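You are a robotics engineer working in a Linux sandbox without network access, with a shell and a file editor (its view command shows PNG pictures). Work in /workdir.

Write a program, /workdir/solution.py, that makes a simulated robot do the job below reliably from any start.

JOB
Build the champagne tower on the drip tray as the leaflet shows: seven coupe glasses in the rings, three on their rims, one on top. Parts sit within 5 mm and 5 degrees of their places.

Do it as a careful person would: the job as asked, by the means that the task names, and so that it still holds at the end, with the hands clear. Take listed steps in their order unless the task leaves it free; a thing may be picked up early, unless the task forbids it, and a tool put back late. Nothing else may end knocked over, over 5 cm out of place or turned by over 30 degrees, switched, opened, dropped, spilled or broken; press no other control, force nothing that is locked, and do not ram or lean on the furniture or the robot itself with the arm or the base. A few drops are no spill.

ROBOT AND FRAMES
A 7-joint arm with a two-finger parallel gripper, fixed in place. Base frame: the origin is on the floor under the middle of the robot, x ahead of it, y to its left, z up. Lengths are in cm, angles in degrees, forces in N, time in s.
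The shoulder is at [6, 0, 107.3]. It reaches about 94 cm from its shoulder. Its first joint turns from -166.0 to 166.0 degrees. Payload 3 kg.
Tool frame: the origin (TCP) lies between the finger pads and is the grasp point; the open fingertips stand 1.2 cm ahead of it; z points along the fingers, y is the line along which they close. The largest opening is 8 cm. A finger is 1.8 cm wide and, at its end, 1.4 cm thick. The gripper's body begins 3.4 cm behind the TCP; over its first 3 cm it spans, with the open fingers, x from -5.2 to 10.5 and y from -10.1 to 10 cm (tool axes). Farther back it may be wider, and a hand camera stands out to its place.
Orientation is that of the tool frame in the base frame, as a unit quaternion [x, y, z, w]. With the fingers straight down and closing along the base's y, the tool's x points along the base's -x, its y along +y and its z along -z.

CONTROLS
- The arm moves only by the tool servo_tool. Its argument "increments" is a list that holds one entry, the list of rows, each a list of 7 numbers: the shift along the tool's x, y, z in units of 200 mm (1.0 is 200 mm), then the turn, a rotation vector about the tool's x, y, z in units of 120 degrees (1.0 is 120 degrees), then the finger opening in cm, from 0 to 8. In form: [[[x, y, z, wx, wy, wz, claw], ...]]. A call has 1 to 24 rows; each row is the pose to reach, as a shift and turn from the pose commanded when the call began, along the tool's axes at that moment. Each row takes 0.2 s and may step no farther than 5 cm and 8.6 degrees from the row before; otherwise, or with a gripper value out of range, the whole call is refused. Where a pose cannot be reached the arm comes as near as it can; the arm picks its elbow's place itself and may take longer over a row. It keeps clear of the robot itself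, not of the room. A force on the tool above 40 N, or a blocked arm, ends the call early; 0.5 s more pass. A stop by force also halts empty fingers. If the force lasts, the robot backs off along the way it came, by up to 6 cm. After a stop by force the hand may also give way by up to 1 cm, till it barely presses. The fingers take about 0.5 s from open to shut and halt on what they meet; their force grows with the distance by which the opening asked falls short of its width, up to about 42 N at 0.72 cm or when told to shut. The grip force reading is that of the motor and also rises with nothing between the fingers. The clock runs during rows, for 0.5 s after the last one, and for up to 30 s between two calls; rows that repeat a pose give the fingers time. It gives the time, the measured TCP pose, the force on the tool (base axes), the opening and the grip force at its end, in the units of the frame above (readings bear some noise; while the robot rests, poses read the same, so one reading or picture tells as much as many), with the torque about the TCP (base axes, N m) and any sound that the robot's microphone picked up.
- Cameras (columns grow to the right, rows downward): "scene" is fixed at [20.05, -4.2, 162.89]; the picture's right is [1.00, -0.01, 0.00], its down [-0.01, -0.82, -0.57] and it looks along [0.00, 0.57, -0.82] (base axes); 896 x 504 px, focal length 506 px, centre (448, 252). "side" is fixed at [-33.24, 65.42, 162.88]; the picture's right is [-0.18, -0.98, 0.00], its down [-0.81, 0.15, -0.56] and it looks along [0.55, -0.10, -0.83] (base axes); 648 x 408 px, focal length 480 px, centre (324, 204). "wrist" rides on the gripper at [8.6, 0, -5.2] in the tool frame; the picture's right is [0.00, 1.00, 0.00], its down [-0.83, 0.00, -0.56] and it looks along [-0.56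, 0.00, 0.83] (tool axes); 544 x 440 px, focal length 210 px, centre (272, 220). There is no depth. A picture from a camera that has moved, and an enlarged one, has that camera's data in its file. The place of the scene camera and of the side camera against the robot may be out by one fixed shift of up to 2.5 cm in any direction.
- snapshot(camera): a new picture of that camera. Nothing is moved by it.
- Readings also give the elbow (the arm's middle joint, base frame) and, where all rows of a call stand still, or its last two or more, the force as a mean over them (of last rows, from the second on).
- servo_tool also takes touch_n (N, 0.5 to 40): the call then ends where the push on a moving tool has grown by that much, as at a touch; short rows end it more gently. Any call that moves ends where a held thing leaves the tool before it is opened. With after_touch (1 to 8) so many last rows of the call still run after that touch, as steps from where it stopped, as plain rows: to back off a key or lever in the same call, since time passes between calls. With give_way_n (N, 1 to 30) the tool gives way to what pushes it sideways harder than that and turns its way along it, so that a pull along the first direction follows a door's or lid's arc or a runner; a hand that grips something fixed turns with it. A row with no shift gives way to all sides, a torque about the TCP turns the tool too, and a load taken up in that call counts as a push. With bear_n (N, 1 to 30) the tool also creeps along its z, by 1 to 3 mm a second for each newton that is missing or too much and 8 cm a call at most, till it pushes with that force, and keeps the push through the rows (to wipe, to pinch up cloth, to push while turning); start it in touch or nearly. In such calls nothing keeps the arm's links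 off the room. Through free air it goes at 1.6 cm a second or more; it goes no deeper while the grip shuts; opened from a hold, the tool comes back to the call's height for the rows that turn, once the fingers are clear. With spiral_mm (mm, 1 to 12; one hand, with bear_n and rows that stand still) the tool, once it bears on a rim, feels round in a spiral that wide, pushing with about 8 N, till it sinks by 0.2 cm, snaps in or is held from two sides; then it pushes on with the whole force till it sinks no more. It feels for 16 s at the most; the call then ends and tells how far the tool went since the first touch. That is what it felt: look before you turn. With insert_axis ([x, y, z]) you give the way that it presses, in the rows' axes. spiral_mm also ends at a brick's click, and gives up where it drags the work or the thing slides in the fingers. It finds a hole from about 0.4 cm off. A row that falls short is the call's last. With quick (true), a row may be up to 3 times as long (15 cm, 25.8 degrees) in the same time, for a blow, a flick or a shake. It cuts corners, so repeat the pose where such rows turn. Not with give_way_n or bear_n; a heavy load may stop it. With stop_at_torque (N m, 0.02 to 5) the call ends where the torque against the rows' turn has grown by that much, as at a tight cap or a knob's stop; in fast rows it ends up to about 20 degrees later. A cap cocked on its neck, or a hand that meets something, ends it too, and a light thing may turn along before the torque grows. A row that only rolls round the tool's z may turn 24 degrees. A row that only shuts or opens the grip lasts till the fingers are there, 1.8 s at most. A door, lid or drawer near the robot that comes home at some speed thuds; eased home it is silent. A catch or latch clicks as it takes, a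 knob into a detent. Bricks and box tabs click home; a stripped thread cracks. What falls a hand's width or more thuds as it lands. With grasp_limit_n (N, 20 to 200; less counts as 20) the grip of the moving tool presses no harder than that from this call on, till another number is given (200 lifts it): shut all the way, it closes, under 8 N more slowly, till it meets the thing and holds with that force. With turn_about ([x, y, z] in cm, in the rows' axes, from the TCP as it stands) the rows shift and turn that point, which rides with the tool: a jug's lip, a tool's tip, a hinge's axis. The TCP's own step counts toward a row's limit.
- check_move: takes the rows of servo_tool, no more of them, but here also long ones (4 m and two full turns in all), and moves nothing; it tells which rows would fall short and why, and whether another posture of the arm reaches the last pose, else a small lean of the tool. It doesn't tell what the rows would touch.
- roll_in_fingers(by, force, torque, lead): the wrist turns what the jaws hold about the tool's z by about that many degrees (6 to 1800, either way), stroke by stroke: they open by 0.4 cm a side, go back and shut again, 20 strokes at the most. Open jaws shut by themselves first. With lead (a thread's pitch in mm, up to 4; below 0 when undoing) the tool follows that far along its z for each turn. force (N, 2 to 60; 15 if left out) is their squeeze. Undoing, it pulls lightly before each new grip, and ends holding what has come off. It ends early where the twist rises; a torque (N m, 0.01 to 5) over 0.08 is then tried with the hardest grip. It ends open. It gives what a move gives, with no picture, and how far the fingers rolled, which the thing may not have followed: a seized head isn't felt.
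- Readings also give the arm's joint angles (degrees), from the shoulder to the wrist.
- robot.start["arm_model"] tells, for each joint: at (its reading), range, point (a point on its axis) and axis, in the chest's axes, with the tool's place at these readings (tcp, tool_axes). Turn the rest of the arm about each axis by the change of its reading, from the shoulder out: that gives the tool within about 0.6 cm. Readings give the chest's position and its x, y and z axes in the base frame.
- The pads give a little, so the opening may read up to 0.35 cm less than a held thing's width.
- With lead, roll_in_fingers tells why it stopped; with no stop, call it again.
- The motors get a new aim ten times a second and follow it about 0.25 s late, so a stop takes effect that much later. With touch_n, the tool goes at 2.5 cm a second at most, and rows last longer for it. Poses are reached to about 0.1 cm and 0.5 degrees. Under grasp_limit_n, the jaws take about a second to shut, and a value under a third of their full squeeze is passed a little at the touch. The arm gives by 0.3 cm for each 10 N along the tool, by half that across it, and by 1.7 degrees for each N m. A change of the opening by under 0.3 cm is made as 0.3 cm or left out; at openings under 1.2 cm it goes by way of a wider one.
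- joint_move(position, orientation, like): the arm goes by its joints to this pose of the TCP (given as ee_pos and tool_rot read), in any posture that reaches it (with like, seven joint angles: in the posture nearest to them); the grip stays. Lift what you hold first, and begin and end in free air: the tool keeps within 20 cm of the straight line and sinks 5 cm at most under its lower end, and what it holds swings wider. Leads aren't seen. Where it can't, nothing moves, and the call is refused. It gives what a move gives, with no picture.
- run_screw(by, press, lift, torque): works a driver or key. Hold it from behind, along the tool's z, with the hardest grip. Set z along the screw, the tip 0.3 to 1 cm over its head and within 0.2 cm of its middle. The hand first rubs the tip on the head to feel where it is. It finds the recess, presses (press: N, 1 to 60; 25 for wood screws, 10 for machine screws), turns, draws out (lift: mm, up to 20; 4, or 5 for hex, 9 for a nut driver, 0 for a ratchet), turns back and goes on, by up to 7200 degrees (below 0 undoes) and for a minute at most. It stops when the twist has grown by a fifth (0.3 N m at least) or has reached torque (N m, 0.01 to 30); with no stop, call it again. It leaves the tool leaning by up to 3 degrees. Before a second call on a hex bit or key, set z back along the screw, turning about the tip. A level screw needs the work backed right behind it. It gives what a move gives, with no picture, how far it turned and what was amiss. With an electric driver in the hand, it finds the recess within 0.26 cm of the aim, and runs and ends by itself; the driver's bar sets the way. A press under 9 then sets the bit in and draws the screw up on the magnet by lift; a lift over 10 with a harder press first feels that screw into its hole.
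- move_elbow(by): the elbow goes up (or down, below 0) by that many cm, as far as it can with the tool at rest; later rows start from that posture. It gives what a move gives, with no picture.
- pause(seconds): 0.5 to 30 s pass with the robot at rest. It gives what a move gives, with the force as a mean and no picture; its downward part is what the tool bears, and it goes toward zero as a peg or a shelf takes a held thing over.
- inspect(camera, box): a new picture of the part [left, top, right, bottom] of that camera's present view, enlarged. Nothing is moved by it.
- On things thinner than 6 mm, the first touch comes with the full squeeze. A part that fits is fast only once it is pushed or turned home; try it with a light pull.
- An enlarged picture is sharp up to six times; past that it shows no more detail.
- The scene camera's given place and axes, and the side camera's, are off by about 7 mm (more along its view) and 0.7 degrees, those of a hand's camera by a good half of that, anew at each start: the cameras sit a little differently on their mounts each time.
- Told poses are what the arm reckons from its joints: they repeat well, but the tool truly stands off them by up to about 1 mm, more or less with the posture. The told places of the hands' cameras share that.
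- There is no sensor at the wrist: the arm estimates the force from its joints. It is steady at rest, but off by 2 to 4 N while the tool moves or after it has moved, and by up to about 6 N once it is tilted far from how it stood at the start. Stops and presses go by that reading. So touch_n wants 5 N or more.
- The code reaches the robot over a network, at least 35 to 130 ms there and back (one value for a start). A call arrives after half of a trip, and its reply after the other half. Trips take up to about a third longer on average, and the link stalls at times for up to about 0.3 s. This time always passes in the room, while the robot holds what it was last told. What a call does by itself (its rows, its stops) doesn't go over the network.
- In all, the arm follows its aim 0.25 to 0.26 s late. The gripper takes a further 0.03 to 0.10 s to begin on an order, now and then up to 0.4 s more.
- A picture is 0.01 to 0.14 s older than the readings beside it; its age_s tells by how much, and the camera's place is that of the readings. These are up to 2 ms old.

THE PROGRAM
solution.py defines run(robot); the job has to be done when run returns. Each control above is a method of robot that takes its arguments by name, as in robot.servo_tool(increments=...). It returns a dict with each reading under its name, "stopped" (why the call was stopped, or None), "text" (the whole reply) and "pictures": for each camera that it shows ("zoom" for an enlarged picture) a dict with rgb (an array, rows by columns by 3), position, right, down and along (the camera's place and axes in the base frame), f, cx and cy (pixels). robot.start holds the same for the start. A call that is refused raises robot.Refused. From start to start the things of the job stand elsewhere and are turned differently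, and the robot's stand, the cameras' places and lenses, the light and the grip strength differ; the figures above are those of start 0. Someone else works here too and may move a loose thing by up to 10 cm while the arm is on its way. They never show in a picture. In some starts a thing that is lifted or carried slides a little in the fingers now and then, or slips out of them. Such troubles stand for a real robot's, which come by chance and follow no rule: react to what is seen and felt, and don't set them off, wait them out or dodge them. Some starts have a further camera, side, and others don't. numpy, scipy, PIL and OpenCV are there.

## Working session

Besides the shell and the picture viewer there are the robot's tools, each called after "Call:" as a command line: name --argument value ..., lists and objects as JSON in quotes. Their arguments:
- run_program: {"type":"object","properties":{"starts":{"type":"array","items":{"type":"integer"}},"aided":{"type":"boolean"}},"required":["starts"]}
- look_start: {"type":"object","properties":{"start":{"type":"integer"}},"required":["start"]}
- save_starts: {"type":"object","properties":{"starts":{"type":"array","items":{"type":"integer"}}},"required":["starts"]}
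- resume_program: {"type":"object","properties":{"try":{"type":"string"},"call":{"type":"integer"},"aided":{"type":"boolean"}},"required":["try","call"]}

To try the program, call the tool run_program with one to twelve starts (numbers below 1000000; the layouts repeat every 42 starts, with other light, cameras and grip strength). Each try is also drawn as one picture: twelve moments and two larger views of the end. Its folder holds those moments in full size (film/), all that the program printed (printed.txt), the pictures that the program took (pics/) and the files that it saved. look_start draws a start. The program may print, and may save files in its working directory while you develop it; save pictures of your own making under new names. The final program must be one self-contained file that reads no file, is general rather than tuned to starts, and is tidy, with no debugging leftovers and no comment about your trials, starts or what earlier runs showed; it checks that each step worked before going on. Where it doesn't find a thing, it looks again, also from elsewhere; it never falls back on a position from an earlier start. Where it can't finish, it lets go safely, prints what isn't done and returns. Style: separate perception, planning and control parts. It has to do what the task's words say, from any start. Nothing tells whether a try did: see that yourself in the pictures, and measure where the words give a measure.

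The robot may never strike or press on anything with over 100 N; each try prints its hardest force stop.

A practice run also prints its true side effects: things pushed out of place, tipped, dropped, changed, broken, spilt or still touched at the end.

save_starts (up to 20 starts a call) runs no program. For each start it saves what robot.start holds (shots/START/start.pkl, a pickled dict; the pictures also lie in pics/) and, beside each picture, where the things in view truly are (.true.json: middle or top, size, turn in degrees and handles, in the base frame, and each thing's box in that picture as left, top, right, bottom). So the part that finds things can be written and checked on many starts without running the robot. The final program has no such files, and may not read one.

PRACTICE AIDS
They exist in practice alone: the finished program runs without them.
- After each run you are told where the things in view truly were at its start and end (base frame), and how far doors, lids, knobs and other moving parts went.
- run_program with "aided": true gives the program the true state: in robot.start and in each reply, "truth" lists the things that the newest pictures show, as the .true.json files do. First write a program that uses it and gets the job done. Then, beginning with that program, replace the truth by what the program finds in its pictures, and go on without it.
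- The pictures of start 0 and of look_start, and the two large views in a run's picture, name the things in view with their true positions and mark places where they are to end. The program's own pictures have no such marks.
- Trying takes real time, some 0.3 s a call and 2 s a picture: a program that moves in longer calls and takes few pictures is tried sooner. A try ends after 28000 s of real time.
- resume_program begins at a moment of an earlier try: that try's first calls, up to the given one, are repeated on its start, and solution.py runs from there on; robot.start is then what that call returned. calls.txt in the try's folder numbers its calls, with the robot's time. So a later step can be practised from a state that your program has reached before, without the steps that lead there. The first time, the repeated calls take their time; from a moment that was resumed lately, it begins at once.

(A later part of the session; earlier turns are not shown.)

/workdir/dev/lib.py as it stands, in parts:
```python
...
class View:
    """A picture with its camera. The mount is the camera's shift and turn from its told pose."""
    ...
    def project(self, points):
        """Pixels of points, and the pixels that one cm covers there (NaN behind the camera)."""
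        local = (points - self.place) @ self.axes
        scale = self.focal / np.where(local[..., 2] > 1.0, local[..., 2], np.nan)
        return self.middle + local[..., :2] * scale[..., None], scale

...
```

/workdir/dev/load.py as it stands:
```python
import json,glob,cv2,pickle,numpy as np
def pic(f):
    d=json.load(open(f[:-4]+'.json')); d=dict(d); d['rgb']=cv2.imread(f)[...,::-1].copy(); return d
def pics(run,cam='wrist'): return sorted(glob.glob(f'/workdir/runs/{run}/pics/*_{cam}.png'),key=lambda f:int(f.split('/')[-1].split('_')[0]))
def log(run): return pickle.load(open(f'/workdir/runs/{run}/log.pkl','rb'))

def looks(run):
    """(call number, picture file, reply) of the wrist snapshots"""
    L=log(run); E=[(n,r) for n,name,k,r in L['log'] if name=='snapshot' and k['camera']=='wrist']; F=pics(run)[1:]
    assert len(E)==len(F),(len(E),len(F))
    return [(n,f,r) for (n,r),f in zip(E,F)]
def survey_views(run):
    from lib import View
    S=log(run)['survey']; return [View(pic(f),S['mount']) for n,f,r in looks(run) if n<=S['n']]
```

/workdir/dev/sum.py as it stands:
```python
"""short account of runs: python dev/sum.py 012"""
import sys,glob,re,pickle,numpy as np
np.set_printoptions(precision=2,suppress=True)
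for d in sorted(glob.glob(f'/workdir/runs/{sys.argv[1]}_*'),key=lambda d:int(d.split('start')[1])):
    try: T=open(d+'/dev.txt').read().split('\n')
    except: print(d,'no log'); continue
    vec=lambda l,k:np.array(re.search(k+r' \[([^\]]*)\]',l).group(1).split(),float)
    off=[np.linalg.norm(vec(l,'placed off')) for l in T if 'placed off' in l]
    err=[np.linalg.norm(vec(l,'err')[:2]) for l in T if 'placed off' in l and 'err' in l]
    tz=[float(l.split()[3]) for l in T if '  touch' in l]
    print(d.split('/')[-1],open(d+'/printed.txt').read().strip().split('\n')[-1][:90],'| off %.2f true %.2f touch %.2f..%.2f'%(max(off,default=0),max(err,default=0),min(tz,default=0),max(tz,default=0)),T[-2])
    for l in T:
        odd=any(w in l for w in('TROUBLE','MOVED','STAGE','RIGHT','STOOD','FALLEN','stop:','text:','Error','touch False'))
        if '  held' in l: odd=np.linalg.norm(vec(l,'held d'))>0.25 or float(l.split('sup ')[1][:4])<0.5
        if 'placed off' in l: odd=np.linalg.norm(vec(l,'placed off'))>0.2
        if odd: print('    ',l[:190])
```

Call:
run_program --starts '[64,65,67,68,70,71,72,73]' --aided true

```text
start 64: the program ran to its end; ended at 1278 s after 928 calls; force stops 0; side effects: none; picture: runs/026_start64/film.png
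truly, at the start (base frame, cm): drip tray middle [36.1, 52.3, 74.9], turned -45.0 degrees; coupe glass middle [20.9, 68.0, 78.4], turned -59.0 degrees; coupe glass middle [25.6, 35.2, 78.4], turned 69.0 degrees; coupe glass middle [16.3, 56.5, 78.4], turned -45.0 degrees; coupe glass middle [43.6, 21.0, 78.4], turned -35.0 degrees; coupe glass middle [29.5, 73.5, 78.4], turned 136.0 degrees; coupe glass middle [56.3, 45.2, 78.4], turned -65.0 degrees; coupe glass middle [8.9, 63.4, 78.4], turned -111.0 degrees; coupe glass middle [49.4, 35.2, 78.4], turned 75.0 degrees; coupe glass middle [22.9, 84.2, 78.4], turned -154.0 degrees; coupe glass middle [67.7, 40.2, 78.4], turned 32.0 degrees; coupe glass middle [16.7, 46.1, 78.4], turned -49.0 degrees; heart balloon middle [61.1, 9.6, 84.5], turned -57.0 degrees; round balloon middle [60.7, 24.1, 85.2], turned -43.0 degrees; star balloon middle [73.7, 28.4, 88.6], turned -50.0 degrees; stand hub middle [67.5, 0.4, 76.9], turned -35.0 degrees
truly, at the end (base frame, cm): drip tray middle [36.1, 52.3, 74.9], turned -45.0 degrees; coupe glass middle [34.1, 44.9, 78.9], turned -80.0 degrees; coupe glass middle [40.4, 51.1, 87.7], turned 63.0 degrees; coupe glass middle [22.9, 56.3, 77.5], turned -91.0 degrees; coupe glass middle [43.4, 54.3, 78.9], turned -10.0 degrees; coupe glass middle [34.9, 56.6, 87.7], turned 166.0 degrees; coupe glass middle [38.0, 59.6, 78.9], turned -46.0 degrees; coupe glass middle [30.7, 57.7, 78.9], turned -131.0 degrees; coupe glass middle [32.9, 49.2, 87.7], turned 93.0 degrees; coupe glass middle [41.5, 46.9, 78.9], turned -60.0 degrees; coupe glass middle [36.0, 52.3, 78.9], turned 57.0 degrees; coupe glass middle [28.7, 50.5, 78.9], turned -64.0 degrees; truffle pack middle [7.1, 75.0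, 74.9], turned 41.0 degrees
truly, parts that move: pink favor box inner wall turns from 90 (shut) to 0 (open) degrees: -0 at the start, -0 to -0 on the way, -0 at the end; pink favor box wall top turns from 90 (shut) to 0 (open) degrees: -0 at the start, -0 to -0 on the way, -0 at the end; pink favor box right front ear turns from 90 (shut) to 0 (open) degrees: -0 at the start, -0 to -0 on the way, -0 at the end; pink favor box front wall turns from 90 (shut) to 0 (open) degrees: -0 at the start, -0 to -0 on the way, -0 at the end; pink favor box left front ear turns from 90 (shut) to 0 (open) degrees: -0 at the start, -0 to -0 on the way, -0 at the end
Looking round again: the glass has slipped out of the fingers.
Looking round again: the glass has slipped out of the fingers.
Looking round again: the glass has slipped out of the fingers.
Looking round again: no glass can be brought to the next place.
Looking round again: no glass can be brought to the next place.
Looking round again: no glass can be brought to the next place.
Looking round again: no glass can be brought to the next place.
Looking round again: no glass can be brought to the next place.
Not done: a glass is not where it was; 10 of 11 glasses stand in the tower.

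start 65: the program ran to its end; ended at 499 s after 323 calls; force stops 0; side effects: none; picture: runs/026_start65/film.png
truly, at the start (base frame, cm): drip tray middle [47.5, 16.5, 74.9], turned -90.0 degrees; coupe glass middle [46.5, 35.1, 78.4], turned -96.0 degrees; coupe glass middle [47.9, -7.0, 78.4], turned -92.0 degrees; coupe glass middle [30.2, 31.1, 78.4], turned -90.0 degrees; coupe glass middle [28.0, 6.1, 78.4], turned 128.0 degrees; coupe glass middle [56.7, 53.9, 78.4], turned 12.0 degrees; coupe glass middle [59.8, -1.3, 78.4], turned -91.0 degrees; coupe glass middle [34.7, 42.6, 78.4], turned -22.0 degrees; coupe glass middle [35.6, -12.9, 78.4], turned -100.0 degrees; coupe glass middle [57.9, 37.6, 78.4], turned -69.0 degrees; coupe glass middle [57.5, -15.1, 78.4], turned 92.0 degrees; coupe glass middle [25.1, 18.5, 78.4], turned 42.0 degrees; tower leaflet middle [76.2, 13.5, 87.3], turned -87.0 degrees; round balloon middle [45.0, -20.8, 85.2], turned -88.0 degrees; star balloon middle [57.2, -27.0, 88.6], turned -95.0 degrees; heart balloon middle [35.0, -31.4, 84.5], turned -102.0 degrees
truly, at the end (base frame, cm): drip tray middle [47.5, 16.5, 74.9], turned -90.0 degrees; coupe glass middle [49.6, 20.3, 87.7], turned -110.0 degrees; coupe glass middle [40.9, 20.3, 78.9], turned -53.0 degrees; coupe glass middle [54.0, 20.3, 78.9], turned -120.0 degrees; coupe glass middle [47.4, 8.9, 78.9], turned 83.0 degrees; coupe glass middle [43.0, 16.5, 87.7], turned -72.0 degrees; coupe glass middle [54.1, 12.8, 78.9], turned -76.0 degrees; coupe glass middle [49.7, 12.7, 87.7], turned -62.0 degrees; coupe glass middle [47.5, 16.5, 96.5], turned -55.0 degrees; coupe glass middle [47.5, 24.1, 78.9], turned -74.0 degrees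; coupe glass middle [40.8, 12.7, 78.9], turned 143.0 degrees; coupe glass middle [47.5, 16.5, 78.9], turned 22.0 degrees
truly, parts that move: pink favor box inner wall turns from 90 (shut) to 0 (open) degrees: -0 at the start, -0 to -0 on the way, -0 at the end; pink favor box wall top turns from 90 (shut) to 0 (open) degrees: -0 at the start, -0 to -0 on the way, -0 at the end; pink favor box right front ear turns from 90 (shut) to 0 (open) degrees: -0 at the start, -0 to -0 on the way, -0 at the end; pink favor box front wall turns from 90 (shut) to 0 (open) degrees: -0 at the start, -0 to -0 on the way, -0 at the end; pink favor box left front ear turns from 90 (shut) to 0 (open) degrees: -0 at the start, -0 to -0 on the way, -0 at the end
The tower stands.

start 67: the program ran to its end; ended at 493 s after 320 calls; force stops 0; side effects: none; picture: runs/026_start67/film.png
truly, at the start (base frame, cm): drip tray middle [52.5, 16.5, 74.9], turned -90.0 degrees; coupe glass middle [51.9, 36.9, 78.4], turned -90.0 degrees; coupe glass middle [52.9, -2.9, 78.4], turned -93.0 degrees; coupe glass middle [33.5, 40.0, 78.4], turned -104.0 degrees; coupe glass middle [34.2, 2.8, 78.4], turned -2.0 degrees; coupe glass middle [62.0, 35.8, 78.4], turned -82.0 degrees; coupe glass middle [64.6, -1.5, 78.4], turned -92.0 degrees; coupe glass middle [43.7, 41.5, 78.4], turned -91.0 degrees; coupe glass middle [36.6, -10.9, 78.4], turned -82.0 degrees; coupe glass middle [62.2, 47.4, 78.4], turned -41.0 degrees; coupe glass middle [62.6, -13.4, 78.4], turned -41.0 degrees; coupe glass middle [32.9, 26.0, 78.4], turned -169.0 degrees; round balloon middle [50.0, -20.9, 85.2], turned -88.0 degrees; tower leaflet middle [80.6, 14.5, 87.3], turned -87.0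 degrees; star balloon middle [62.2, -27.0, 88.6], turned -95.0 degrees; heart balloon middle [40.0, -31.4, 84.5], turned -102.0 degrees
truly, at the end (base frame, cm): drip tray middle [52.5, 16.5, 74.9], turned -90.0 degrees; coupe glass middle [54.7, 20.3, 87.7], turned -105.0 degrees; coupe glass middle [48.1, 16.5, 87.7], turned -108.0 degrees; coupe glass middle [45.9, 20.2, 78.9], turned -133.0 degrees; coupe glass middle [52.5, 16.6, 78.9], turned 6.0 degrees; coupe glass middle [52.5, 24.1, 78.9], turned -87.0 degrees; coupe glass middle [59.0, 12.7, 78.9], turned -76.0 degrees; coupe glass middle [45.8, 12.7, 78.9], turned -126.0 degrees; coupe glass middle [52.5, 16.6, 96.5], turned -43.0 degrees; coupe glass middle [59.1, 20.3, 78.9], turned -61.0 degrees; coupe glass middle [52.5, 8.9, 78.9], turned -16.0 degrees; coupe glass middle [54.7, 12.7, 87.7], turned 161.0 degrees
truly, parts that move: pink favor box inner wall turns from 90 (shut) to 0 (open) degrees: -0 at the start, -0 to -0 on the way, -0 at the end; pink favor box wall top turns from 90 (shut) to 0 (open) degrees: -0 at the start, -0 to -0 on the way, -0 at the end; pink favor box right front ear turns from 90 (shut) to 0 (open) degrees: -0 at the start, -0 to -0 on the way, -0 at the end; pink favor box front wall turns from 90 (shut) to 0 (open) degrees: -0 at the start, -0 to -0 on the way, -0 at the end; pink favor box left front ear turns from 90 (shut) to 0 (open) degrees: -0 at the start, -0 to -0 on the way, -0 at the end
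The tower stands.

start 68: the program ran to its end; ended at 494 s after 317 calls; force stops 0; side effects: none; picture: runs/026_start68/film.png
truly, at the start (base frame, cm): drip tray middle [48.8, -32.5, 74.9], turned -135.0 degrees; coupe glass middle [65.1, -16.7, 78.4], turned -143.0 degrees; coupe glass middle [23.5, -41.1, 78.4], turned -33.0 degrees; coupe glass middle [53.8, -13.2, 78.4], turned -138.0 degrees; coupe glass middle [27.4, -27.0, 78.4], turned -120.0 degrees; coupe glass middle [67.8, -27.0, 78.4], turned -135.0 degrees; coupe glass middle [30.9, -47.4, 78.4], turned -135.0 degrees; coupe glass middle [61.7, -6.5, 78.4], turned -133.0 degrees; coupe glass middle [15.7, -48.9, 78.4], turned 175.0 degrees; coupe glass middle [76.6, -18.9, 78.4], turned 134.0 degrees; coupe glass middle [33.6, -60.8, 78.4], turned -161.0 degrees; coupe glass middle [40.6, -14.5, 78.4], turned -37.0 degrees; round balloon middle [20.6, -57.2, 85.2], turned -133.0 degrees; tower leaflet middle [68.8, -53.0, 87.3], turned -134.0 degrees
truly, at the end (base frame, cm): drip tray middle [48.8, -32.5, 74.9], turned -135.0 degrees; coupe glass middle [46.8, -25.2, 78.9], turned -157.0 degrees; coupe glass middle [45.7, -29.5, 87.7], turned -3.0 degrees; coupe glass middle [43.5, -37.9, 78.9], turned -167.0 degrees; coupe glass middle [53.0, -31.4, 87.7], turned -100.0 degrees; coupe glass middle [54.2, -27.1, 78.9], turned -140.0 degrees; coupe glass middle [48.7, -32.6, 96.5], turned -110.0 degrees; coupe glass middle [50.9, -39.8, 78.9], turned -168.0 degrees; coupe glass middle [48.8, -32.5, 78.9], turned -141.0 degrees; coupe glass middle [56.2, -34.4, 78.9], turned 115.0 degrees; coupe glass middle [41.4, -30.6, 78.9], turned -126.0 degrees; coupe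 glass middle [47.6, -36.8, 87.7], turned -57.0 degrees
truly, parts that move: pink favor box inner wall turns from 90 (shut) to 0 (open) degrees: -0 at the start, -0 to -0 on the way, -0 at the end; pink favor box wall top turns from 90 (shut) to 0 (open) degrees: -0 at the start, -0 to -0 on the way, -0 at the end; pink favor box right front ear turns from 90 (shut) to 0 (open) degrees: -0 at the start, -0 to -0 on the way, -0 at the end; pink favor box front wall turns from 90 (shut) to 0 (open) degrees: -0 at the start, -0 to -0 on the way, -0 at the end; pink favor box left front ear turns from 90 (shut) to 0 (open) degrees: -0 at the start, -0 to -0 on the way, -0 at the end
The tower stands.

start 70: the program ran to its end; ended at 510 s after 319 calls; force stops 0; side effects: none; picture: runs/026_start70/film.png
truly, at the start (base frame, cm): drip tray middle [21.9, 52.3, 74.9], turned -45.0 degrees; coupe glass middle [6.5, 63.3, 78.4], turned -46.0 degrees; coupe glass middle [33.9, 38.3, 78.4], turned -48.0 degrees; coupe glass middle [-0.5, 47.2, 78.4], turned 49.0 degrees; coupe glass middle [23.7, 27.3, 78.4], turned -32.0 degrees; coupe glass middle [13.2, 69.6, 78.4], turned -46.0 degrees; coupe glass middle [41.1, 46.8, 78.4], turned -45.0 degrees; coupe glass middle [-0.8, 68.0, 78.4], turned -47.0 degrees; coupe glass middle [38.4, 21.4, 78.4], turned 45.0 degrees; coupe glass middle [5.2, 84.1, 78.4], turned -109.0 degrees; coupe glass middle [48.2, 36.1, 78.4], turned -51.0 degrees; coupe glass middle [13.4, 33.9, 78.4], turned 140.0 degrees; round balloon middle [46.6, 24.1, 85.2], turned -43.0 degrees; tower leaflet middle [43.0, 66.8, 87.3], turned -44.0 degrees
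truly, at the end (base frame, cm): drip tray middle [21.9, 52.3, 74.9], turned -45.0 degrees; coupe glass middle [16.6, 57.7, 78.9], turned -56.0 degrees; coupe glass middle [26.2, 51.1, 87.7], turned -33.0 degrees; coupe glass middle [23.9, 59.6, 78.9], turned 25.0 degrees; coupe glass middle [21.9, 52.3, 96.5], turned -17.0 degrees; coupe glass middle [29.2, 54.3, 78.9], turned -67.0 degrees; coupe glass middle [18.9, 49.2, 87.7], turned -25.0 degrees; coupe glass middle [14.6, 50.3, 78.9], turned -61.0 degrees; coupe glass middle [27.4, 47.0, 78.9], turned 145.0 degrees; coupe glass middle [21.9, 52.3, 78.9], turned -129.0 degrees; coupe glass middle [19.9, 44.9, 78.9], turned -16.0 degrees; coupe glass middle [20.8, 56.5, 87.7], turned 140.0 degrees; tower leaflet middle [43.0, 66.8, 87.3], turned -44.0 degrees
truly, parts that move: pink favor box inner wall turns from 90 (shut) to 0 (open) degrees: -0 at the start, -0 to -0 on the way, -0 at the end; pink favor box wall top turns from 90 (shut) to 0 (open) degrees: -0 at the start, -0 to -0 on the way, -0 at the end; pink favor box right front ear turns from 90 (shut) to 0 (open) degrees: -0 at the start, -0 to -0 on the way, -0 at the end; pink favor box front wall turns from 90 (shut) to 0 (open) degrees: -0 at the start, -0 to -0 on the way, -0 at the end; pink favor box left front ear turns from 90 (shut) to 0 (open) degrees: -0 at the start, -0 to -0 on the way, -0 at the end
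The tower stands.

start 71: the program ran to its end; ended at 769 s after 553 calls; force stops 0; side effects: none; picture: runs/026_start71/film.png
truly, at the start (base frame, cm): drip tray middle [32.5, 55.9, 74.9], turned -45.0 degrees; coupe glass middle [18.4, 70.0, 78.4], turned -43.0 degrees; coupe glass middle [48.0, 37.7, 78.4], turned -59.0 degrees; coupe glass middle [6.4, 54.9, 78.4], turned 44.0 degrees; coupe glass middle [29.1, 31.8, 78.4], turned 178.0 degrees; coupe glass middle [24.8, 77.7, 78.4], turned -43.0 degrees; coupe glass middle [51.7, 50.4, 78.4], turned -45.0 degrees; coupe glass middle [10.9, 64.3, 78.4], turned -57.0 degrees; coupe glass middle [41.7, 26.6, 78.4], turned 102.0 degrees; coupe glass middle [13.7, 85.4, 78.4], turned -102.0 degrees; coupe glass middle [60.0, 42.0, 78.4], turned 158.0 degrees; coupe glass middle [17.5, 44.3, 78.4], turned -38.0 degrees; truffle pack middle [3.5, 78.5, 74.9], turned 41.0 degrees; pink favor box inner wall middle [-2.7, 86.8, 74.1], turned to -0.0 degrees (shut 90.0, open 0.0)
truly, at the end (base frame, cm): drip tray middle [32.5, 55.9, 74.9], turned -45.0 degrees; coupe glass middle [25.2, 53.9, 78.9], turned -53.0 degrees; coupe glass middle [29.4, 52.7, 87.7], turned 21.0 degrees; coupe glass middle [39.8, 57.8, 78.9], turned 13.0 degrees; coupe glass middle [34.5, 63.2, 78.9], turned -172.0 degrees; coupe glass middle [32.6, 55.9, 78.9], turned -58.0 degrees; coupe glass middle [36.7, 54.6, 87.7], turned -31.0 degrees; coupe glass middle [27.2, 61.2, 78.9], turned -72.0 degrees; coupe glass middle [31.4, 60.1, 87.7], turned 137.0 degrees; coupe glass middle [37.9, 50.5, 78.9], turned -131.0 degrees; coupe glass middle [32.5, 55.8, 96.5], turned -173.0 degrees; coupe glass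 middle [30.6, 48.5, 78.9], turned -42.0 degrees; tower leaflet middle [54.4, 71.5, 87.3], turned -42.0 degrees
truly, parts that move: pink favor box inner wall turns from 90 (shut) to 0 (open) degrees: -0 at the start, -0 to -0 on the way, -0 at the end; pink favor box wall top turns from 90 (shut) to 0 (open) degrees: -0 at the start, -0 to -0 on the way, -0 at the end; pink favor box right front ear turns from 90 (shut) to 0 (open) degrees: -0 at the start, -0 to -0 on the way, -0 at the end; pink favor box front wall turns from 90 (shut) to 0 (open) degrees: -0 at the start, -0 to -0 on the way, -0 at the end; pink favor box left front ear turns from 90 (shut) to 0 (open) degrees: -0 at the start, -0 to -0 on the way, -0 at the end
Looking round again: the fingers did not close on the glass.
Looking round again: the tray is not where it was.
Looking round again: the glass has slipped out of the fingers.
The tower stands.

start 72: the program ran to its end; ended at 570 s after 382 calls; force stops 0; side effects: none; picture: runs/026_start72/film.png
truly, at the start (base frame, cm): drip tray middle [39.6, 48.8, 74.9], turned -45.0 degrees; coupe glass middle [25.7, 62.4, 78.4], turned -39.0 degrees; coupe glass middle [51.6, 32.6, 78.4], turned 40.0 degrees; coupe glass middle [30.1, 31.5, 78.4], turned -124.0 degrees; coupe glass middle [44.9, 24.9, 78.4], turned 138.0 degrees; coupe glass middle [33.9, 68.3, 78.4], turned -47.0 degrees; coupe glass middle [59.7, 41.7, 78.4], turned -58.0 degrees; coupe glass middle [4.1, 60.9, 78.4], turned -32.0 degrees; coupe glass middle [54.0, 14.3, 78.4], turned -16.0 degrees; coupe glass middle [22.4, 79.3, 78.4], turned 147.0 degrees; coupe glass middle [76.5, 40.6, 78.4], turned 164.0 degrees; coupe glass middle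 [15.5, 54.7, 78.4], turned 175.0 degrees; round balloon middle [64.3, 20.6, 85.2], turned -43.0 degrees; heart balloon middle [64.6, 6.1, 84.5], turned -57.0 degrees; star balloon middle [77.2, 24.9, 88.6], turned -50.0 degrees
truly, at the end (base frame, cm): drip tray middle [39.6, 48.8, 74.9], turned -45.0 degrees; coupe glass middle [36.5, 45.6, 87.7], turned -59.0 degrees; coupe glass middle [43.8, 47.6, 87.7], turned 55.0 degrees; coupe glass middle [44.9, 43.4, 78.9], turned -128.0 degrees; coupe glass middle [37.6, 41.4, 78.9], turned 158.0 degrees; coupe glass middle [38.5, 52.9, 87.7], turned -37.0 degrees; coupe glass middle [41.6, 56.1, 78.9], turned -38.0 degrees; coupe glass middle [34.2, 54.2, 78.9], turned -62.0 degrees; coupe glass middle [39.5, 48.7, 96.5], turned 24.0 degrees; coupe glass middle [32.3, 46.9, 78.9], turned 134.0 degrees; coupe glass middle [39.6, 48.7, 78.9], turned -172.0 degrees; coupe glass middle [47.0, 50.6, 78.9], turned 145.0 degrees; tower leaflet middle [57.1, 69.1, 87.3], turned -50.0 degrees
truly, parts that move: pink favor box inner wall turns from 90 (shut) to 0 (open) degrees: -0 at the start, -0 to -0 on the way, -0 at the end; pink favor box right front ear turns from 90 (shut) to 0 (open) degrees: -0 at the start, -0 to -0 on the way, -0 at the end; pink favor box wall top turns from 90 (shut) to 0 (open) degrees: -0 at the start, -0 to -0 on the way, -0 at the end; pink favor box front wall turns from 90 (shut) to 0 (open) degrees: -0 at the start, -0 to -0 on the way, -0 at the end; pink favor box left front ear turns from 90 (shut) to 0 (open) degrees: -0 at the start, -0 to -0 on the way, -0 at the end
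Looking round again: there is no clear way to the glass.
The tower stands.

start 73: the program ran to its end; ended at 509 s after 323 calls; force stops 0; side effects: none; picture: runs/026_start73/film.png
truly, at the start (base frame, cm): drip tray middle [39.6, 41.7, 74.9], turned -45.0 degrees; coupe glass middle [25.5, 56.1, 78.4], turned -44.0 degrees; coupe glass middle [52.2, 27.4, 78.4], turned -45.0 degrees; coupe glass middle [4.0, 50.6, 78.4], turned 66.0 degrees; coupe glass middle [41.4, 14.1, 78.4], turned 51.0 degrees; coupe glass middle [34.0, 60.8, 78.4], turned -45.0 degrees; coupe glass middle [58.8, 36.2, 78.4], turned -45.0 degrees; coupe glass middle [14.6, 54.7, 78.4], turned -45.0 degrees; coupe glass middle [52.5, 9.7, 78.4], turned -26.0 degrees; coupe glass middle [31.4, 77.2, 78.4], turned -150.0 degrees; coupe glass middle [66.2, 26.0, 78.4], turned -56.0 degrees; coupe glass middle [18.4, 34.5, 78.4], turned -84.0 degrees; truffle pack middle [10.6, 64.3, 74.9], turned 41.0 degrees; pink favor box left front ear middle [-8.4, 69.2, 74.1], turned to -0.0 degrees (shut 90.0, open 0.0); pink favor box inner wall middle [4.4, 72.7, 74.1], turned to -0.0 degrees (shut 90.0, open 0.0)
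truly, at the end (base frame, cm): drip tray middle [39.6, 41.7, 74.9], turned -45.0 degrees; coupe glass middle [38.5, 45.9, 87.7], turned -59.0 degrees; coupe glass middle [41.5, 49.0, 78.9], turned -20.0 degrees; coupe glass middle [37.6, 34.4, 78.9], turned 21.0 degrees; coupe glass middle [46.9, 43.6, 78.9], turned 76.0 degrees; coupe glass middle [34.2, 47.1, 78.9], turned -50.0 degrees; coupe glass middle [36.5, 38.5, 87.7], turned -30.0 degrees; coupe glass middle [43.9, 40.5, 87.7], turned -80.0 degrees; coupe glass middle [32.2, 39.7, 78.9], turned 19.0 degrees; coupe glass middle [39.6, 41.7, 78.9], turned -170.0 degrees; coupe glass middle [39.6, 41.8, 96.5], turned -27.0 degrees; coupe glass middle [45.0, 36.3, 78.9], turned -115.0 degrees; tower leaflet middle [62.3, 57.1, 87.3], turned -47.0 degrees
truly, parts that move: pink favor box left front ear turns from 90 (shut) to 0 (open) degrees: -0 at the start, -0 to -0 on the way, -0 at the end; pink favor box inner wall turns from 90 (shut) to 0 (open) degrees: -0 at the start, -0 to -0 on the way, -0 at the end; pink favor box right front ear turns from 90 (shut) to 0 (open) degrees: -0 at the start, -0 to -0 on the way, -0 at the end; pink favor box wall top turns from 90 (shut) to 0 (open) degrees: -0 at the start, -0 to -0 on the way, -0 at the end; pink favor box front wall turns from 90 (shut) to 0 (open) degrees: -0 at the start, -0 to -0 on the way, -0 at the end
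The tower stands.
```

```bash
cd /workdir; python dev/sum.py 026 | sed 's/ sup \[.*//; s/rough .* -> / /' | cut -c1-200
```

```text
026_start64 Not done: a glass is not where it was; 10 of 11 glasses stand in the tower. | off 0.12 true 0.23 touch -0.13..0.19 [928] real 910 s
     [76] stop: stopped in row 5: the held thing left the tool; the commanded pose is now the measured one [22.79, 84.11, 89.96] [2.0, 0.2, -0.4] 5.99
     [76] TROUBLE in place the glass has slipped out of the fingers
     [257] stop: stopped in row 6: the held thing left the tool; the commanded pose is now the measured one [16.23, 56.32, 91.48] [0.3, -0.1, -1.9] 5.97
     [257] TROUBLE in place the glass has slipped out of the fingers
     [332] FALLEN  None
     [344] FALLEN  tilt 99.7 err [-1.32  0.59 -7.03] tilt 0
     [373] stop: stopped in row 5: the held thing left the tool; the commanded pose is now the measured one [45.97, 35.66, 89.18] [1.9, 0.1, 0.6] 0.03
     [373] TROUBLE in place the glass has slipped out of the fingers
     [450] FALLEN  tilt 81.9 err [-0.38 -0.88 -0.13] tilt 81
     [621] FALLEN  tilt 97.7 err [-0.81  0.59  1.23] tilt 81
     [694] FALLEN  tilt 81.6 err [-0.37 -0.78 -0.3 ] tilt 81
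     [767] FALLEN  tilt 81.1 err [-0.36 -0.62 -0.53] tilt 81
     [841] FALLEN  tilt 81.6 err [-0.38 -0.8  -0.2 ] tilt 81
     [914] FALLEN  tilt 79.4 err [0.23 0.31 0.24] tilt 81
     [914] PLAN 10 RIGHT lay roll 3 FootGrip(side=-1, lean=0, flex=-90.0) [19.13 58.27 76.94] r60 -> [43.49 25.37 76.86] psi [170. 147.] ease [0.27 0.81]
     [926] TROUBLE in approach a glass is not where it was
026_start65 The tower stands. | off 0.08 true 0.13 touch -0.05..0.07 [323] real 394 s
026_start67 The tower stands. | off 0.10 true 0.14 touch -0.07..0.05 [320] real 402 s
     [78]   see MOVED
026_start68 The tower stands. | off 0.19 true 0.15 touch -0.18..0.03 [317] real 400 s
026_start70 The tower stands. | off 0.16 true 0.12 touch -0.08..0.15 [319] real 410 s
026_start71 The tower stands. | off 0.15 true 0.17 touch -0.09..0.07 [553] real 599 s
     [134] TROUBLE in pick the fingers did not close on the glass
     [371] TROUBLE in place the tray is not where it was
     [456] stop: stopped in row 5: the held thing left the tool; the commanded pose is now the measured one [59.92, 42.03, 91.18] [0.5, -0.7, 0.1] 6.24
     [456] TROUBLE in place the glass has slipped out of the fingers
026_start72 The tower stands. | off 0.24 true 0.16 touch -0.15..-0.01 [382] real 450 s
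     [72]   see MOVED
     [72] TROUBLE in approach there is no clear way to the glass
     [371]   placed off [-0.21 -0.11  0.  ] 0.0 target err [ 0.08 -0.01  0.08] tilt 0
026_start73 The tower stands. | off 0.13 true 0.12 touch -0.08..0.05 [323] real 408 s
     [114]   see MOVED
     [117]   see MOVED
```

View /workdir/runs/026_start64/film.png

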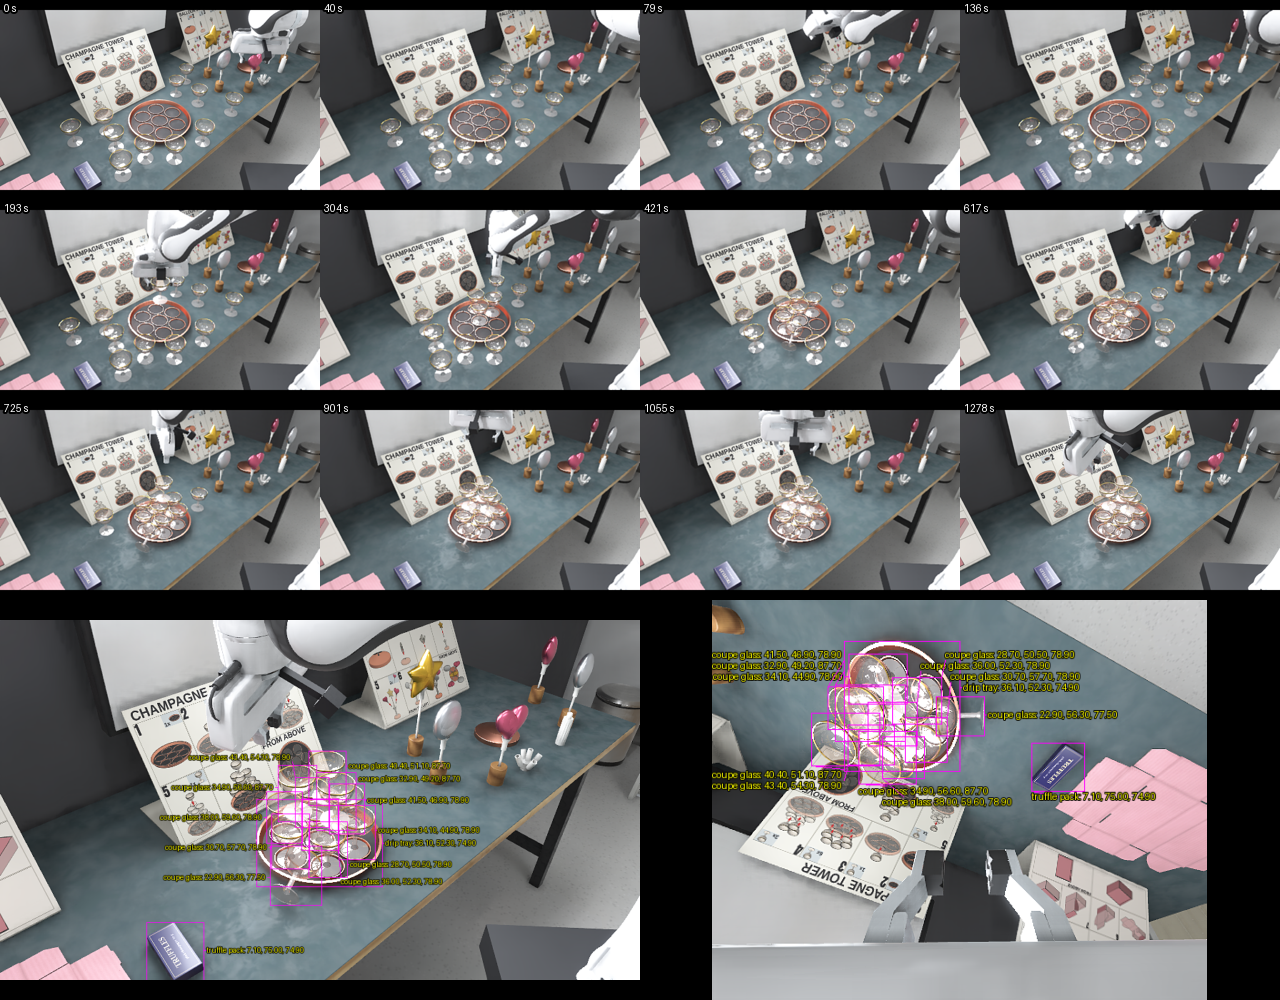

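```bash
cd /workdir && awk -F'[][]' '$2>=240' runs/026_start64/dev.txt | grep -v 'joint_move\|move_elbow\|   off\|   sup' | cut -c1-260 | head -90
```

```text
[242]   held d [ 0.06 -0.03  0.01] tilt 0.1 sup 0.97 err [-0.05 -0.   -0.06] tilt 0 w 7.1
[245]   touch True -0.05 [0.8, -0.5, 1.1]
[248]   placed off [ 0.02 -0.    0.  ] 0.0 target err [-0.03 -0.09 -0.04] tilt 0
[248] PLAN 5 slot Grip(side=0, lean=0, flex=-90.0) [16.19 56.49 73.96] r57 -> [28.7  50.27 74.46] psi [165. 164.] ease [1. 1.]
[253]   see [ 0.06 -0.07  0.  ] tilt 0.0 err [-0.05 -0.09 -0.04] tilt 0
[256]   grip 7.07 19.0 [84.6, 27.6, -4.7, 121.8, 4.2, 31.0, 11.9]
[257] stop: stopped in row 6: the held thing left the tool; the commanded pose is now the measured one [16.23, 56.32, 91.48] [0.3, -0.1, -1.9] 5.97
[257] TROUBLE in place the glass has slipped out of the fingers
[269] TOWER [0, 1, 2, 3, 4] astray [] tray [np.True_, np.True_, np.True_]
[332] FALLEN rough [66.64 -0.77 77.79] err [ 17.24 -35.97  -0.61] tilt 0 -> None sup [0. 0. 0. 0. 0. 0. 0. 0. 0. 0. 0. 0.]
[344] FALLEN rough [21.98 33.69 77.79] err [-3.62 -1.51 -0.61] tilt 0 -> tilt 99.7 err [-1.32  0.59 -7.03] tilt 0 sup [0.16 0.64 0.17 0.18 0.2  0.18 0.22 0.24 0.19 0.16 0.19 0.12]
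[344] tray [36.04 52.24 73.96] 15.0 mount [-0.38  0.19 -0.78  0.03  0.28  0.46] leaflet [47.06 65.09 73.96] 46.0 5 loose 5 built
[344] PLAN 5 slot Grip(side=0, lean=0, flex=-90.0) [16.54 46.03 73.96] r47 -> [28.7  50.27 74.46] psi [168. 164.] ease [1. 1.]
[350]   see [ 0.07 -0.01  0.  ] tilt 0.0 err [-0.09 -0.08 -0.04] tilt 0
[353]   grip 7.18 19.7 [76.3, 16.0, 0.6, 142.4, 0.1, 21.7, 11.8]
[355]   held d [ 0.1   0.   -0.06] tilt 0.9 sup 0.80 err [ 0.01 -0.02 -0.1 ] tilt 0 w 7.18
[358]   held d [-0.04 -0.07  0.08] tilt 0.8 sup 0.77 err [-0.07 -0.11 -0.01] tilt 0 w 7.18
[361]   touch True 0.19 [0.2, -0.9, 2.9]
[364]   placed off [-0.03  0.12  0.  ] 0.0 target err [-0.   -0.23 -0.04] tilt 0
[364] PLAN 6 slot Grip(side=1, lean=0, flex=-90.0) [49.32 35.14 73.96] r56 -> [34.07 44.9  74.46] psi [218. 219.] ease [1. 1.]
[369]   see [ 0.04 -0.04  0.  ] tilt 0.0 err [-0.04 -0.1  -0.04] tilt 0
[372]   grip 0.43 21.1 [55.6, 22.7, -12.5, 132.7, -2.3, 21.1, -34.1]
[373] stop: stopped in row 5: the held thing left the tool; the commanded pose is now the measured one [45.97, 35.66, 89.18] [1.9, 0.1, 0.6] 0.03
[373] TROUBLE in place the glass has slipped out of the fingers
[385] TOWER [0, 1, 2, 3, 4, 5] astray [] tray [np.True_, np.True_, np.True_]
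[450] FALLEN rough [22.15 56.12 77.25] err [-0.75 -0.18 -0.25] tilt 81 -> tilt 81.9 err [-0.38 -0.88 -0.13] tilt 81 sup [0.39 0.09 0.39 0.16 0.21 0.38 0.18 0.11 0.22 0.41 0.28 0.38]
[450] tray [36.04 52.24 73.96] 15.0 mount [-0.38  0.19 -0.78  0.03  0.28  0.46] leaflet [47.06 65.09 73.96] 46.0 4 loose 6 built
[450] PLAN 6 slot Grip(side=1, lean=0, flex=-90.0) [20.83 67.96 73.96] r70 -> [34.07 44.9  74.46] psi [225. 224.] ease [1. 1.]
[455]   see [0.08 0.01 0.  ] tilt 0.0 err [ 0.01 -0.03 -0.04] tilt 0
[458]   grip 0.43 19.4 [65.0, 40.0, 16.4, 102.0, -25.8, 36.6, -27.3]
[460]   held d [-0.01  0.05 -0.15] tilt 0.2 sup 0.53 err [ 0.01 -0.03 -0.2 ] tilt 0 w 0.43
[463]   held d [-0.01 -0.09  0.03] tilt 0.2 sup 0.65 err [ 0.02 -0.05 -0.2 ] tilt 0 w 0.43
[466]   touch True -0.13 [1.5, -0.5, 1.7]
[469]   placed off [ 0.05 -0.09  0.  ] 0.0 target err [-0.03 -0.   -0.04] tilt 0
[479] TOWER [0, 1, 2, 3, 4, 5, 6] astray [] tray [np.True_, np.True_, np.True_]
[479] PLAN 7 slot Grip(side=0, lean=0, flex=-90.0) [25.44 35.07 73.96] r40 -> [40.28 51.1  83.26] psi [224. 224.] ease [1. 1.]
[485]   see [0.1  0.02 0.  ] tilt 0.0 err [-0.06 -0.11 -0.04] tilt 0
[488]   grip 7.18 19.6 [58.8, 8.5, 1.9, 155.5, -0.9, 16.2, -43.7]
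[490]   held d [-0.    0.02 -0.06] tilt 0.7 sup 0.83 err [ 0.01 -0.08 -0.08] tilt 1 w 7.18
[493]   held d [-0.02  0.01  0.02] tilt 0.8 sup 0.85 err [-0.06 -0.08 -0.13] tilt 1 w 7.18
[496]   touch True -0.05 [1.4, 1.1, 1.3]
[499]   placed off [ 0.03 -0.1   0.  ] 0.0 target err [-0.12 -0.   -0.04] tilt 0
[499] PLAN 8 slot Grip(side=0, lean=0, flex=-90.0) [29.51 73.48 73.96] r77 -> [34.91 56.48 83.26] psi [178. 217.] ease [1. 1.]
[504]   see [ 0.03 -0.05  0.  ] tilt 0.0 err [ 0.04 -0.06 -0.04] tilt 0
[507]   grip 7.18 19.3 [71.9, 59.5, 0.6, 62.9, -0.8, 57.5, 2.5]
[509]   held d [-0.11  0.01 -0.04] tilt 0.0 sup 0.90 err [ 0.03 -0.12 -0.1 ] tilt 0 w 7.18
[512]   held d [ 0.02 -0.01  0.02] tilt 0.2 sup 0.90 err [-0.04 -0.13 -0.04] tilt 0 w 7.18
[515]   touch True -0.01 [0.6, -0.6, 1.3]
[518]   placed off [-0.02  0.05  0.  ] 0.0 target err [ 0.01 -0.12 -0.04] tilt 0
[518] PLAN 9 slot Grip(side=0, lean=0, flex=-90.0) [46.18 35.59 73.96] r54 -> [32.94 49.14 83.26] psi [163. 164.] ease [0.98 1.  ]
[523]   see [-0.01 -0.04  0.  ] tilt 0.0 err [-0.03 -0.06 -0.04] tilt 0
[526]   grip 7.05 19.0 [50.1, 23.4, -7.9, 129.8, 7.0, 27.0, 11.6]
[528]   held d [ 0.09 -0.05  0.02] tilt 0.5 sup 0.85 err [-0.04 -0.12 -0.02] tilt 0 w 7.05
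[531]   held d [-0.03  0.07 -0.05] tilt 0.4 sup 0.83 err [ 0.02 -0.07 -0.06] tilt 0 w 7.05
[534]   touch True -0.07 [0.2, 0.2, 1.6]
[537]   placed off [-0.09 -0.02  0.  ] 0.0 target err [ 0.04 -0.06 -0.04] tilt 0
[547] TOWER [0, 1, 2, 3, 4, 5, 6, 7, 8, 9] astray [] tray [np.True_, np.True_, np.True_]
[557] TOWER [0, 1, 2, 3, 4, 5, 6, 7, 8, 9] astray [] tray [np.True_, np.True_, np.True_]
[621] FALLEN rough [22.15 56.12 77.25] err [-0.75 -0.18 -0.25] tilt 81 -> tilt 97.7 err [-0.81  0.59  1.23] tilt 81 sup [0.42 0.2  0.39 0.16 0.17 0.42 0.18 0.11 0.25 0.36 0.26 0.37]
[621] tray [36.04 52.24 73.96] 15.0 mount [-0.38  0.19 -0.78  0.03  0.28  0.46] leaflet [47.06 65.09 73.96] 46.0 0 loose 10 built
[631] TOWER [0, 1, 2, 3, 4, 5, 6, 7, 8, 9] astray [] tray [np.True_, np.True_, np.True_]
[694] FALLEN rough [22.15 56.12 77.25] err [-0.75 -0.18 -0.25] tilt 81 -> tilt 81.6 err [-0.37 -0.78 -0.3 ] tilt 81 sup [0.42 0.11 0.38 0.17 0.14 0.31 0.14 0.1  0.23 0.39 0.28 0.37]
[694] tray [36.04 52.24 73.96] 15.0 mount [-0.38  0.19 -0.78  0.03  0.28  0.46] leaflet [47.06 65.09 73.96] 46.0 0 loose 10 built
[704] TOWER [0, 1, 2, 3, 4, 5, 6, 7, 8, 9] astray [] tray [np.True_, np.True_, np.True_]
[767] FALLEN rough [22.15 55.72 77.25] err [-0.75 -0.58 -0.25] tilt 81 -> tilt 81.1 err [-0.36 -0.62 -0.53] tilt 81 sup [0.38 0.26 0.41 0.16 0.09 0.35 0.13 0.11 0.21 0.27 0.17 0.38]
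[767] tray [36.04 52.24 73.96] 15.0 mount [-0.38  0.19 -0.78  0.03  0.28  0.46] leaflet [47.06 65.09 73.96] 46.0 0 loose 10 built
[777] TOWER [0, 1, 2, 3, 4, 5, 6, 7, 8, 9] astray [] tray [np.True_, np.True_, np.True_]
[841] FALLEN rough [22.15 56.12 77.25] err [-0.75 -0.18 -0.25] tilt 81 -> tilt 81.6 err [-0.38 -0.8  -0.2 ] tilt 81 sup [0.4  0.19 0.39 0.16 0.2  0.37 0.13 0.13 0.23 0.39 0.27 0.36]
[841] tray [36.04 52.24 73.96] 15.0 mount [-0.38  0.19 -0.78  0.03  0.28  0.46] leaflet [47.06 65.09 73.96] 46.0 0 loose 10 built
[851] TOWER [0, 1, 2, 3, 4, 5, 6, 7, 8, 9] astray [] tray [np.True_, np.True_, np.True_]
[914] FALLEN rough [22.23 56.04 77.25] err [-0.67 -0.26 -0.25] tilt 81 -> tilt 79.4 err [0.23 0.31 0.24] tilt 81 sup [0.39 0.25 0.42 0.35 0.16 0.28 0.19 0.16 0.21 0.37 0.29 0.44]
[914] tray [36.04 52.24 73.96] 15.0 mount [-0.38  0.19 -0.78  0.03  0.28  0.46] leaflet [47.06 65.09 73.96] 46.0 0 loose 10 built
[914] PLAN 10 RIGHT lay roll 3 FootGrip(side=-1, lean=0, flex=-90.0) [19.13 58.27 76.94] r60 -> [43.49 25.37 76.86] psi [170. 147.] ease [0.27 0.81]
[923]   crept [0.4  0.16] [78.4, 28.5, 1.6, 116.6, -20.3, 36.3, 28.8] err [-4.93  2.12  6.13] tilt 81
[926] TROUBLE in approach a glass is not where it was
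[928] real 910 s
```

```bash
cd /workdir && awk -F'[][]' '($2>=120&&$2<=145)||($2>=352&&$2<=385)' runs/026_start71/dev.txt | cut -c1-240; echo; head -20 runs/026_start72/dev.txt | cut -c1-240
```

```text
[120]   held d [0.04 0.02 0.04] tilt 0.5 sup 0.75 err [0.05 0.02 0.03] tilt 0 w 7.2
[123]   touch True 0.00 [-0.7, -0.2, 0.1]
[126]   placed off [-0.02 -0.03  0.  ] 0.0 target err [0.06 0.06 0.03] tilt 0
[126] PLAN 3 slot Grip(side=0, lean=0, flex=-90.0) [17.52 44.21 74.03] r46 -> [34.48 63.22 74.53] psi [225. 224.] ease [1. 1.]
[131]   see [0.04 0.08 0.  ] tilt 0.0 err [ 0.06 -0.    0.03] tilt 0
[134] TROUBLE in pick the fingers did not close on the glass
[138] joint_move [73.3, -17.6, 1.9, 130.3, 0.7, 67.3, -45.1]
[357] TOWER [0, 1, 2, 3, 4, 5, 6, 7, 8, 9] astray [] tray [np.True_, np.True_, np.True_]
[357]    sup 0:32/30/27 1:58/75/42 2:57/62/77 3:58/60/77 4:77/57/28 5:73/38/53 6:58/67/60 7:70/88/83 8:87/62/73 9:98/83/83 10:17/12/17
[357]    off [0.05 0.02 0.04 0.01 0.01 0.04 0.05 0.15 0.08 0.06]
[357] PLAN 10 slot Grip(side=0, lean=35, flex=-90.0) [59.99 42.   74.03] r68 -> [32.53 55.87 92.13] psi [227. 225.] ease [0.77 1.  ]
[362]   see [-0.05  0.02  0.  ] tilt 0.0 err [-0.06  0.02  0.03] tilt 0
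[365]   grip 7.02 22.5 [53.0, 62.9, -15.3, 57.7, -9.2, 87.2, -39.5]
[368]   held d [ 0.07 -0.07 -0.01] tilt 0.4 sup 0.77 err [-0.06  0.04  0.03] tilt 0 w 7.02
[371]   held d [-0.03  0.07  0.  ] tilt 0.5 sup 0.78 err [-0.05  0.06  0.05] tilt 0 w 7.02
[371] TROUBLE in place the tray is not where it was
[373]   held d [-0.08 -0.01  0.03] tilt 0.0 sup 0.85 err [-0.03  0.06  0.03] tilt 0 w 7.02
[376]   held d [0.05 0.   0.05] tilt 0.3 sup 0.90 err [-0.01  0.03  0.09] tilt 0 w 7.02
[379]   touch True 0.07 [-0.1, -0.1, 0.8]
[382]   placed off [-0.03  0.02  0.  ] 0.0 target err [-0.01  0.    0.03] tilt 0

[10] joint_move [55.0, 13.7, -0.3, 126.7, 25.4, 28.5, -62.2]
[57] joint_move [12.6, -57.2, -1.2, 140.3, -10.6, 62.9, -163.1]
[67] tray [39.58 48.69 74.08] 14.7 mount [-0.24  0.05  0.19  0.21 -0.02  0.37] leaflet [49.95 62.62 74.08] 40.0 11 loose 0 built
[67] PLAN 0 slot Grip(side=0, lean=-12, flex=-90.0) [22.32 79.13 74.08] r81 -> [39.58 48.69 74.58] psi [207. 210.] ease [1. 1.]
[72]   see MOVED
[72] PLAN 0 slot Grip(side=0, lean=24, flex=-90.0) [76.44 40.65 74.08] r81 -> [39.58 48.69 74.58] psi [290. 290.] ease [0.71 1.  ]
[72] TROUBLE in approach there is no clear way to the glass
[85] TOWER [] astray [] tray [np.True_, np.True_, np.True_]
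[85]    sup 0:0/0/0 1:0/0/0 2:0/17/0 3:0/0/0 4:0/0/0 5:22/0/0 6:13/0/0 7:0/17/8 8:15/0/8 9:23/28/0 10:15/0/8
[85]    off []
[94] joint_move [90.1, 38.0, 3.4, 68.4, -12.4, 39.9, -162.5]
[119] joint_move [41.5, -39.2, 0.2, 130.8, -8.1, 54.2, -165.1]
[138] tray [39.58 48.69 74.08] 14.7 mount [-0.24  0.05  0.19  0.21 -0.02  0.37] leaflet [49.95 62.62 74.08] 40.0 11 loose 0 built
[138] PLAN 0 slot Grip(side=0, lean=-12, flex=-90.0) [76.44 40.65 74.08] r81 -> [39.58 48.69 74.58] psi [185. 185.] ease [0.36 1.  ]
[144]   see [-0.06 -0.11  0.  ] tilt 0.0 err [-0.12 -0.07  0.08] tilt 0
[147]   grip 7.16 24.0 [35.6, 62.5, -9.4, 61.4, 12.7, 44.9, -11.1]
[150]   held d [ 0.13  0.12 -0.14] tilt 0.4 sup 0.87 err [ 0.03 -0.1  -0.01] tilt 0 w 7.16
[153]   held d [ 0.02  0.01 -0.  ] tilt 0.1 sup 0.87 err [-0.05 -0.04 -0.04] tilt 0 w 7.16
[156]   touch True -0.12 [0.3, 0.5, 1.9]
[159]   placed off [-0.1  -0.14  0.  ] 0.0 target err [-0.02 -0.01  0.08] tilt 0
```

```bash
cd /workdir && python - <<'E'
import sys; sys.path.insert(0,'dev')
from load import *
L=log('026_start64'); last=None
for n,name,k,r in L['log']:
    for t in r.get('truth') or []:
        if t['name']=='coupe glass' and t['tilt']>5 and t['centre'][2]<80:
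            key=(tuple(np.round(t['centre'],1)),t['tilt'])
            if key!=last: print(n,t); last=key
print()
L=log('026_start71')
for n,name,k,r in L['log']:
    if 130<=n<=137:
        G=[t for t in r.get('truth') or [] if t['name']=='coupe glass' and np.hypot(t['centre'][0]-17.5,t['centre'][1]-44.2)<12]
        print(n,name,r.get('clock'),r.get('ee_pos'),r.get('grip_width'),r.get('grasp_force'),r.get('stopped'),[(t['centre'],t['tilt']) for t in G])
import glob
W=[]
for d in sorted(glob.glob('runs/01[47]_*')+glob.glob('runs/02[3-6]_*')):
    L=log(d[5:])['log']
    for i,(n,name,k,r) in enumerate(L):
        if name=='servo_tool' and 'grasp_limit_n' in k and k['increments'][0][0][6] in(6.0,0.0):
            W.append((k['increments'][0][0][6],r['grip_width'],r['grasp_force'],r['clock']-L[i-1][3]['clock']))
W=np.array(W); 
for c in (6,0):
    w=W[W[:,0]==c]; print(c,len(w),np.percentile(w[:,1],[0,1,50,99,100]),np.percentile(w[:,2],[0,1,5,50,99,100]),np.percentile(w[:,3],[0,50,100]))
print(W[(W[:,2]<15)])
E
```

```text
257 {'name': 'coupe glass', 'centre': [23.7, 54.6, 77.7], 'size': [7.3, 7.3, 8.8], 'yaw': -75.0, 'tilt': 79, 'foot_top_z': [72.2, 83.1]}
357 {'name': 'coupe glass', 'centre': [22.9, 56.1, 77.6], 'size': [7.3, 7.3, 8.8], 'yaw': -94.0, 'tilt': 81, 'foot_top_z': [72.0, 83.1]}
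359 {'name': 'coupe glass', 'centre': [22.9, 56.2, 77.5], 'size': [7.3, 7.3, 8.8], 'yaw': -96.0, 'tilt': 81, 'foot_top_z': [71.9, 83.2]}
361 {'name': 'coupe glass', 'centre': [22.9, 56.3, 77.5], 'size': [7.3, 7.3, 8.8], 'yaw': -96.0, 'tilt': 81, 'foot_top_z': [71.9, 83.2]}

130 servo_tool 182.2 [17.45, 44.18, 86.49] 8.0 0.0 None [([17.5, 44.3, 78.4], 0)]
131 snapshot None None None None None [([17.5, 44.3, 78.4], 0)]
132 servo_tool 183.3 [17.58, 44.3, 86.48] 8.0 0.0 None [([17.5, 44.3, 78.4], 0)]
133 servo_tool 186.5 [17.59, 44.28, 81.95] 8.0 0.0 None [([22.8, 40.9, 78.4], 0)]
134 servo_tool 188.3 [17.59, 44.28, 81.95] 6.0 0.1 None [([22.8, 40.9, 78.4], 0)]
135 servo_tool 189.7 [17.59, 44.28, 81.95] 8.0 0.0 None [([22.8, 40.9, 78.4], 0)]
136 servo_tool 191.5 [17.58, 44.25, 86.49] 8.0 0.0 None [([22.8, 40.9, 78.4], 0)]
137 servo_tool 194.3 [17.52, 44.23, 112.06] 8.0 0.1 None [([22.8, 40.9, 78.4], 0)]
6 352 [6.     6.98   7.16   7.2549 7.27  ] [ 0.1 17.6 17.9 20.7 24.3 24.5] [1.3 1.5 2.3]
0 47 [0.22   0.22   0.41   0.4854 0.49  ] [17.7   17.792 18.    22.9   29.2   29.2  ] [1.3 1.8 2.5]
[[6.  6.  0.1 1.8]]
```

```bash
cd /workdir && python - <<'E'
import sys; sys.path.insert(0,'dev')
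from load import *
from lib import *
run='026_start64'; S=log(run)['survey']
c=np.array([23.7,54.6,77.7]); T=[]
for n,f,r in looks(run):
    if 258<=n<=325:
        v=View(pic(f),S['mount']); p,s=v.project(c)
        if np.isnan(p).any() or (p<10).any() or (p>v.size-10).any(): continue
        h=11*s; M=np.array([[240/(2*h),0,120-p[0]*240/(2*h)],[0,240/(2*h),120-p[1]*240/(2*h)]])
        im=cv2.warpAffine(v.rgb.astype(np.uint8),M,(240,240),flags=cv2.INTER_CUBIC)
        cv2.putText(im,'%d %.1f'%(n,s),(3,14),0,0.5,(255,255,0),1); T.append(im)
T=T[:20]+[np.zeros((240,240,3),np.uint8)]*(20-len(T[:20]))
cv2.imwrite('v/a.png',np.vstack([np.hstack(T[i:i+5]) for i in range(0,20,5)])[...,::-1])
E
```

```text
(no output)
```

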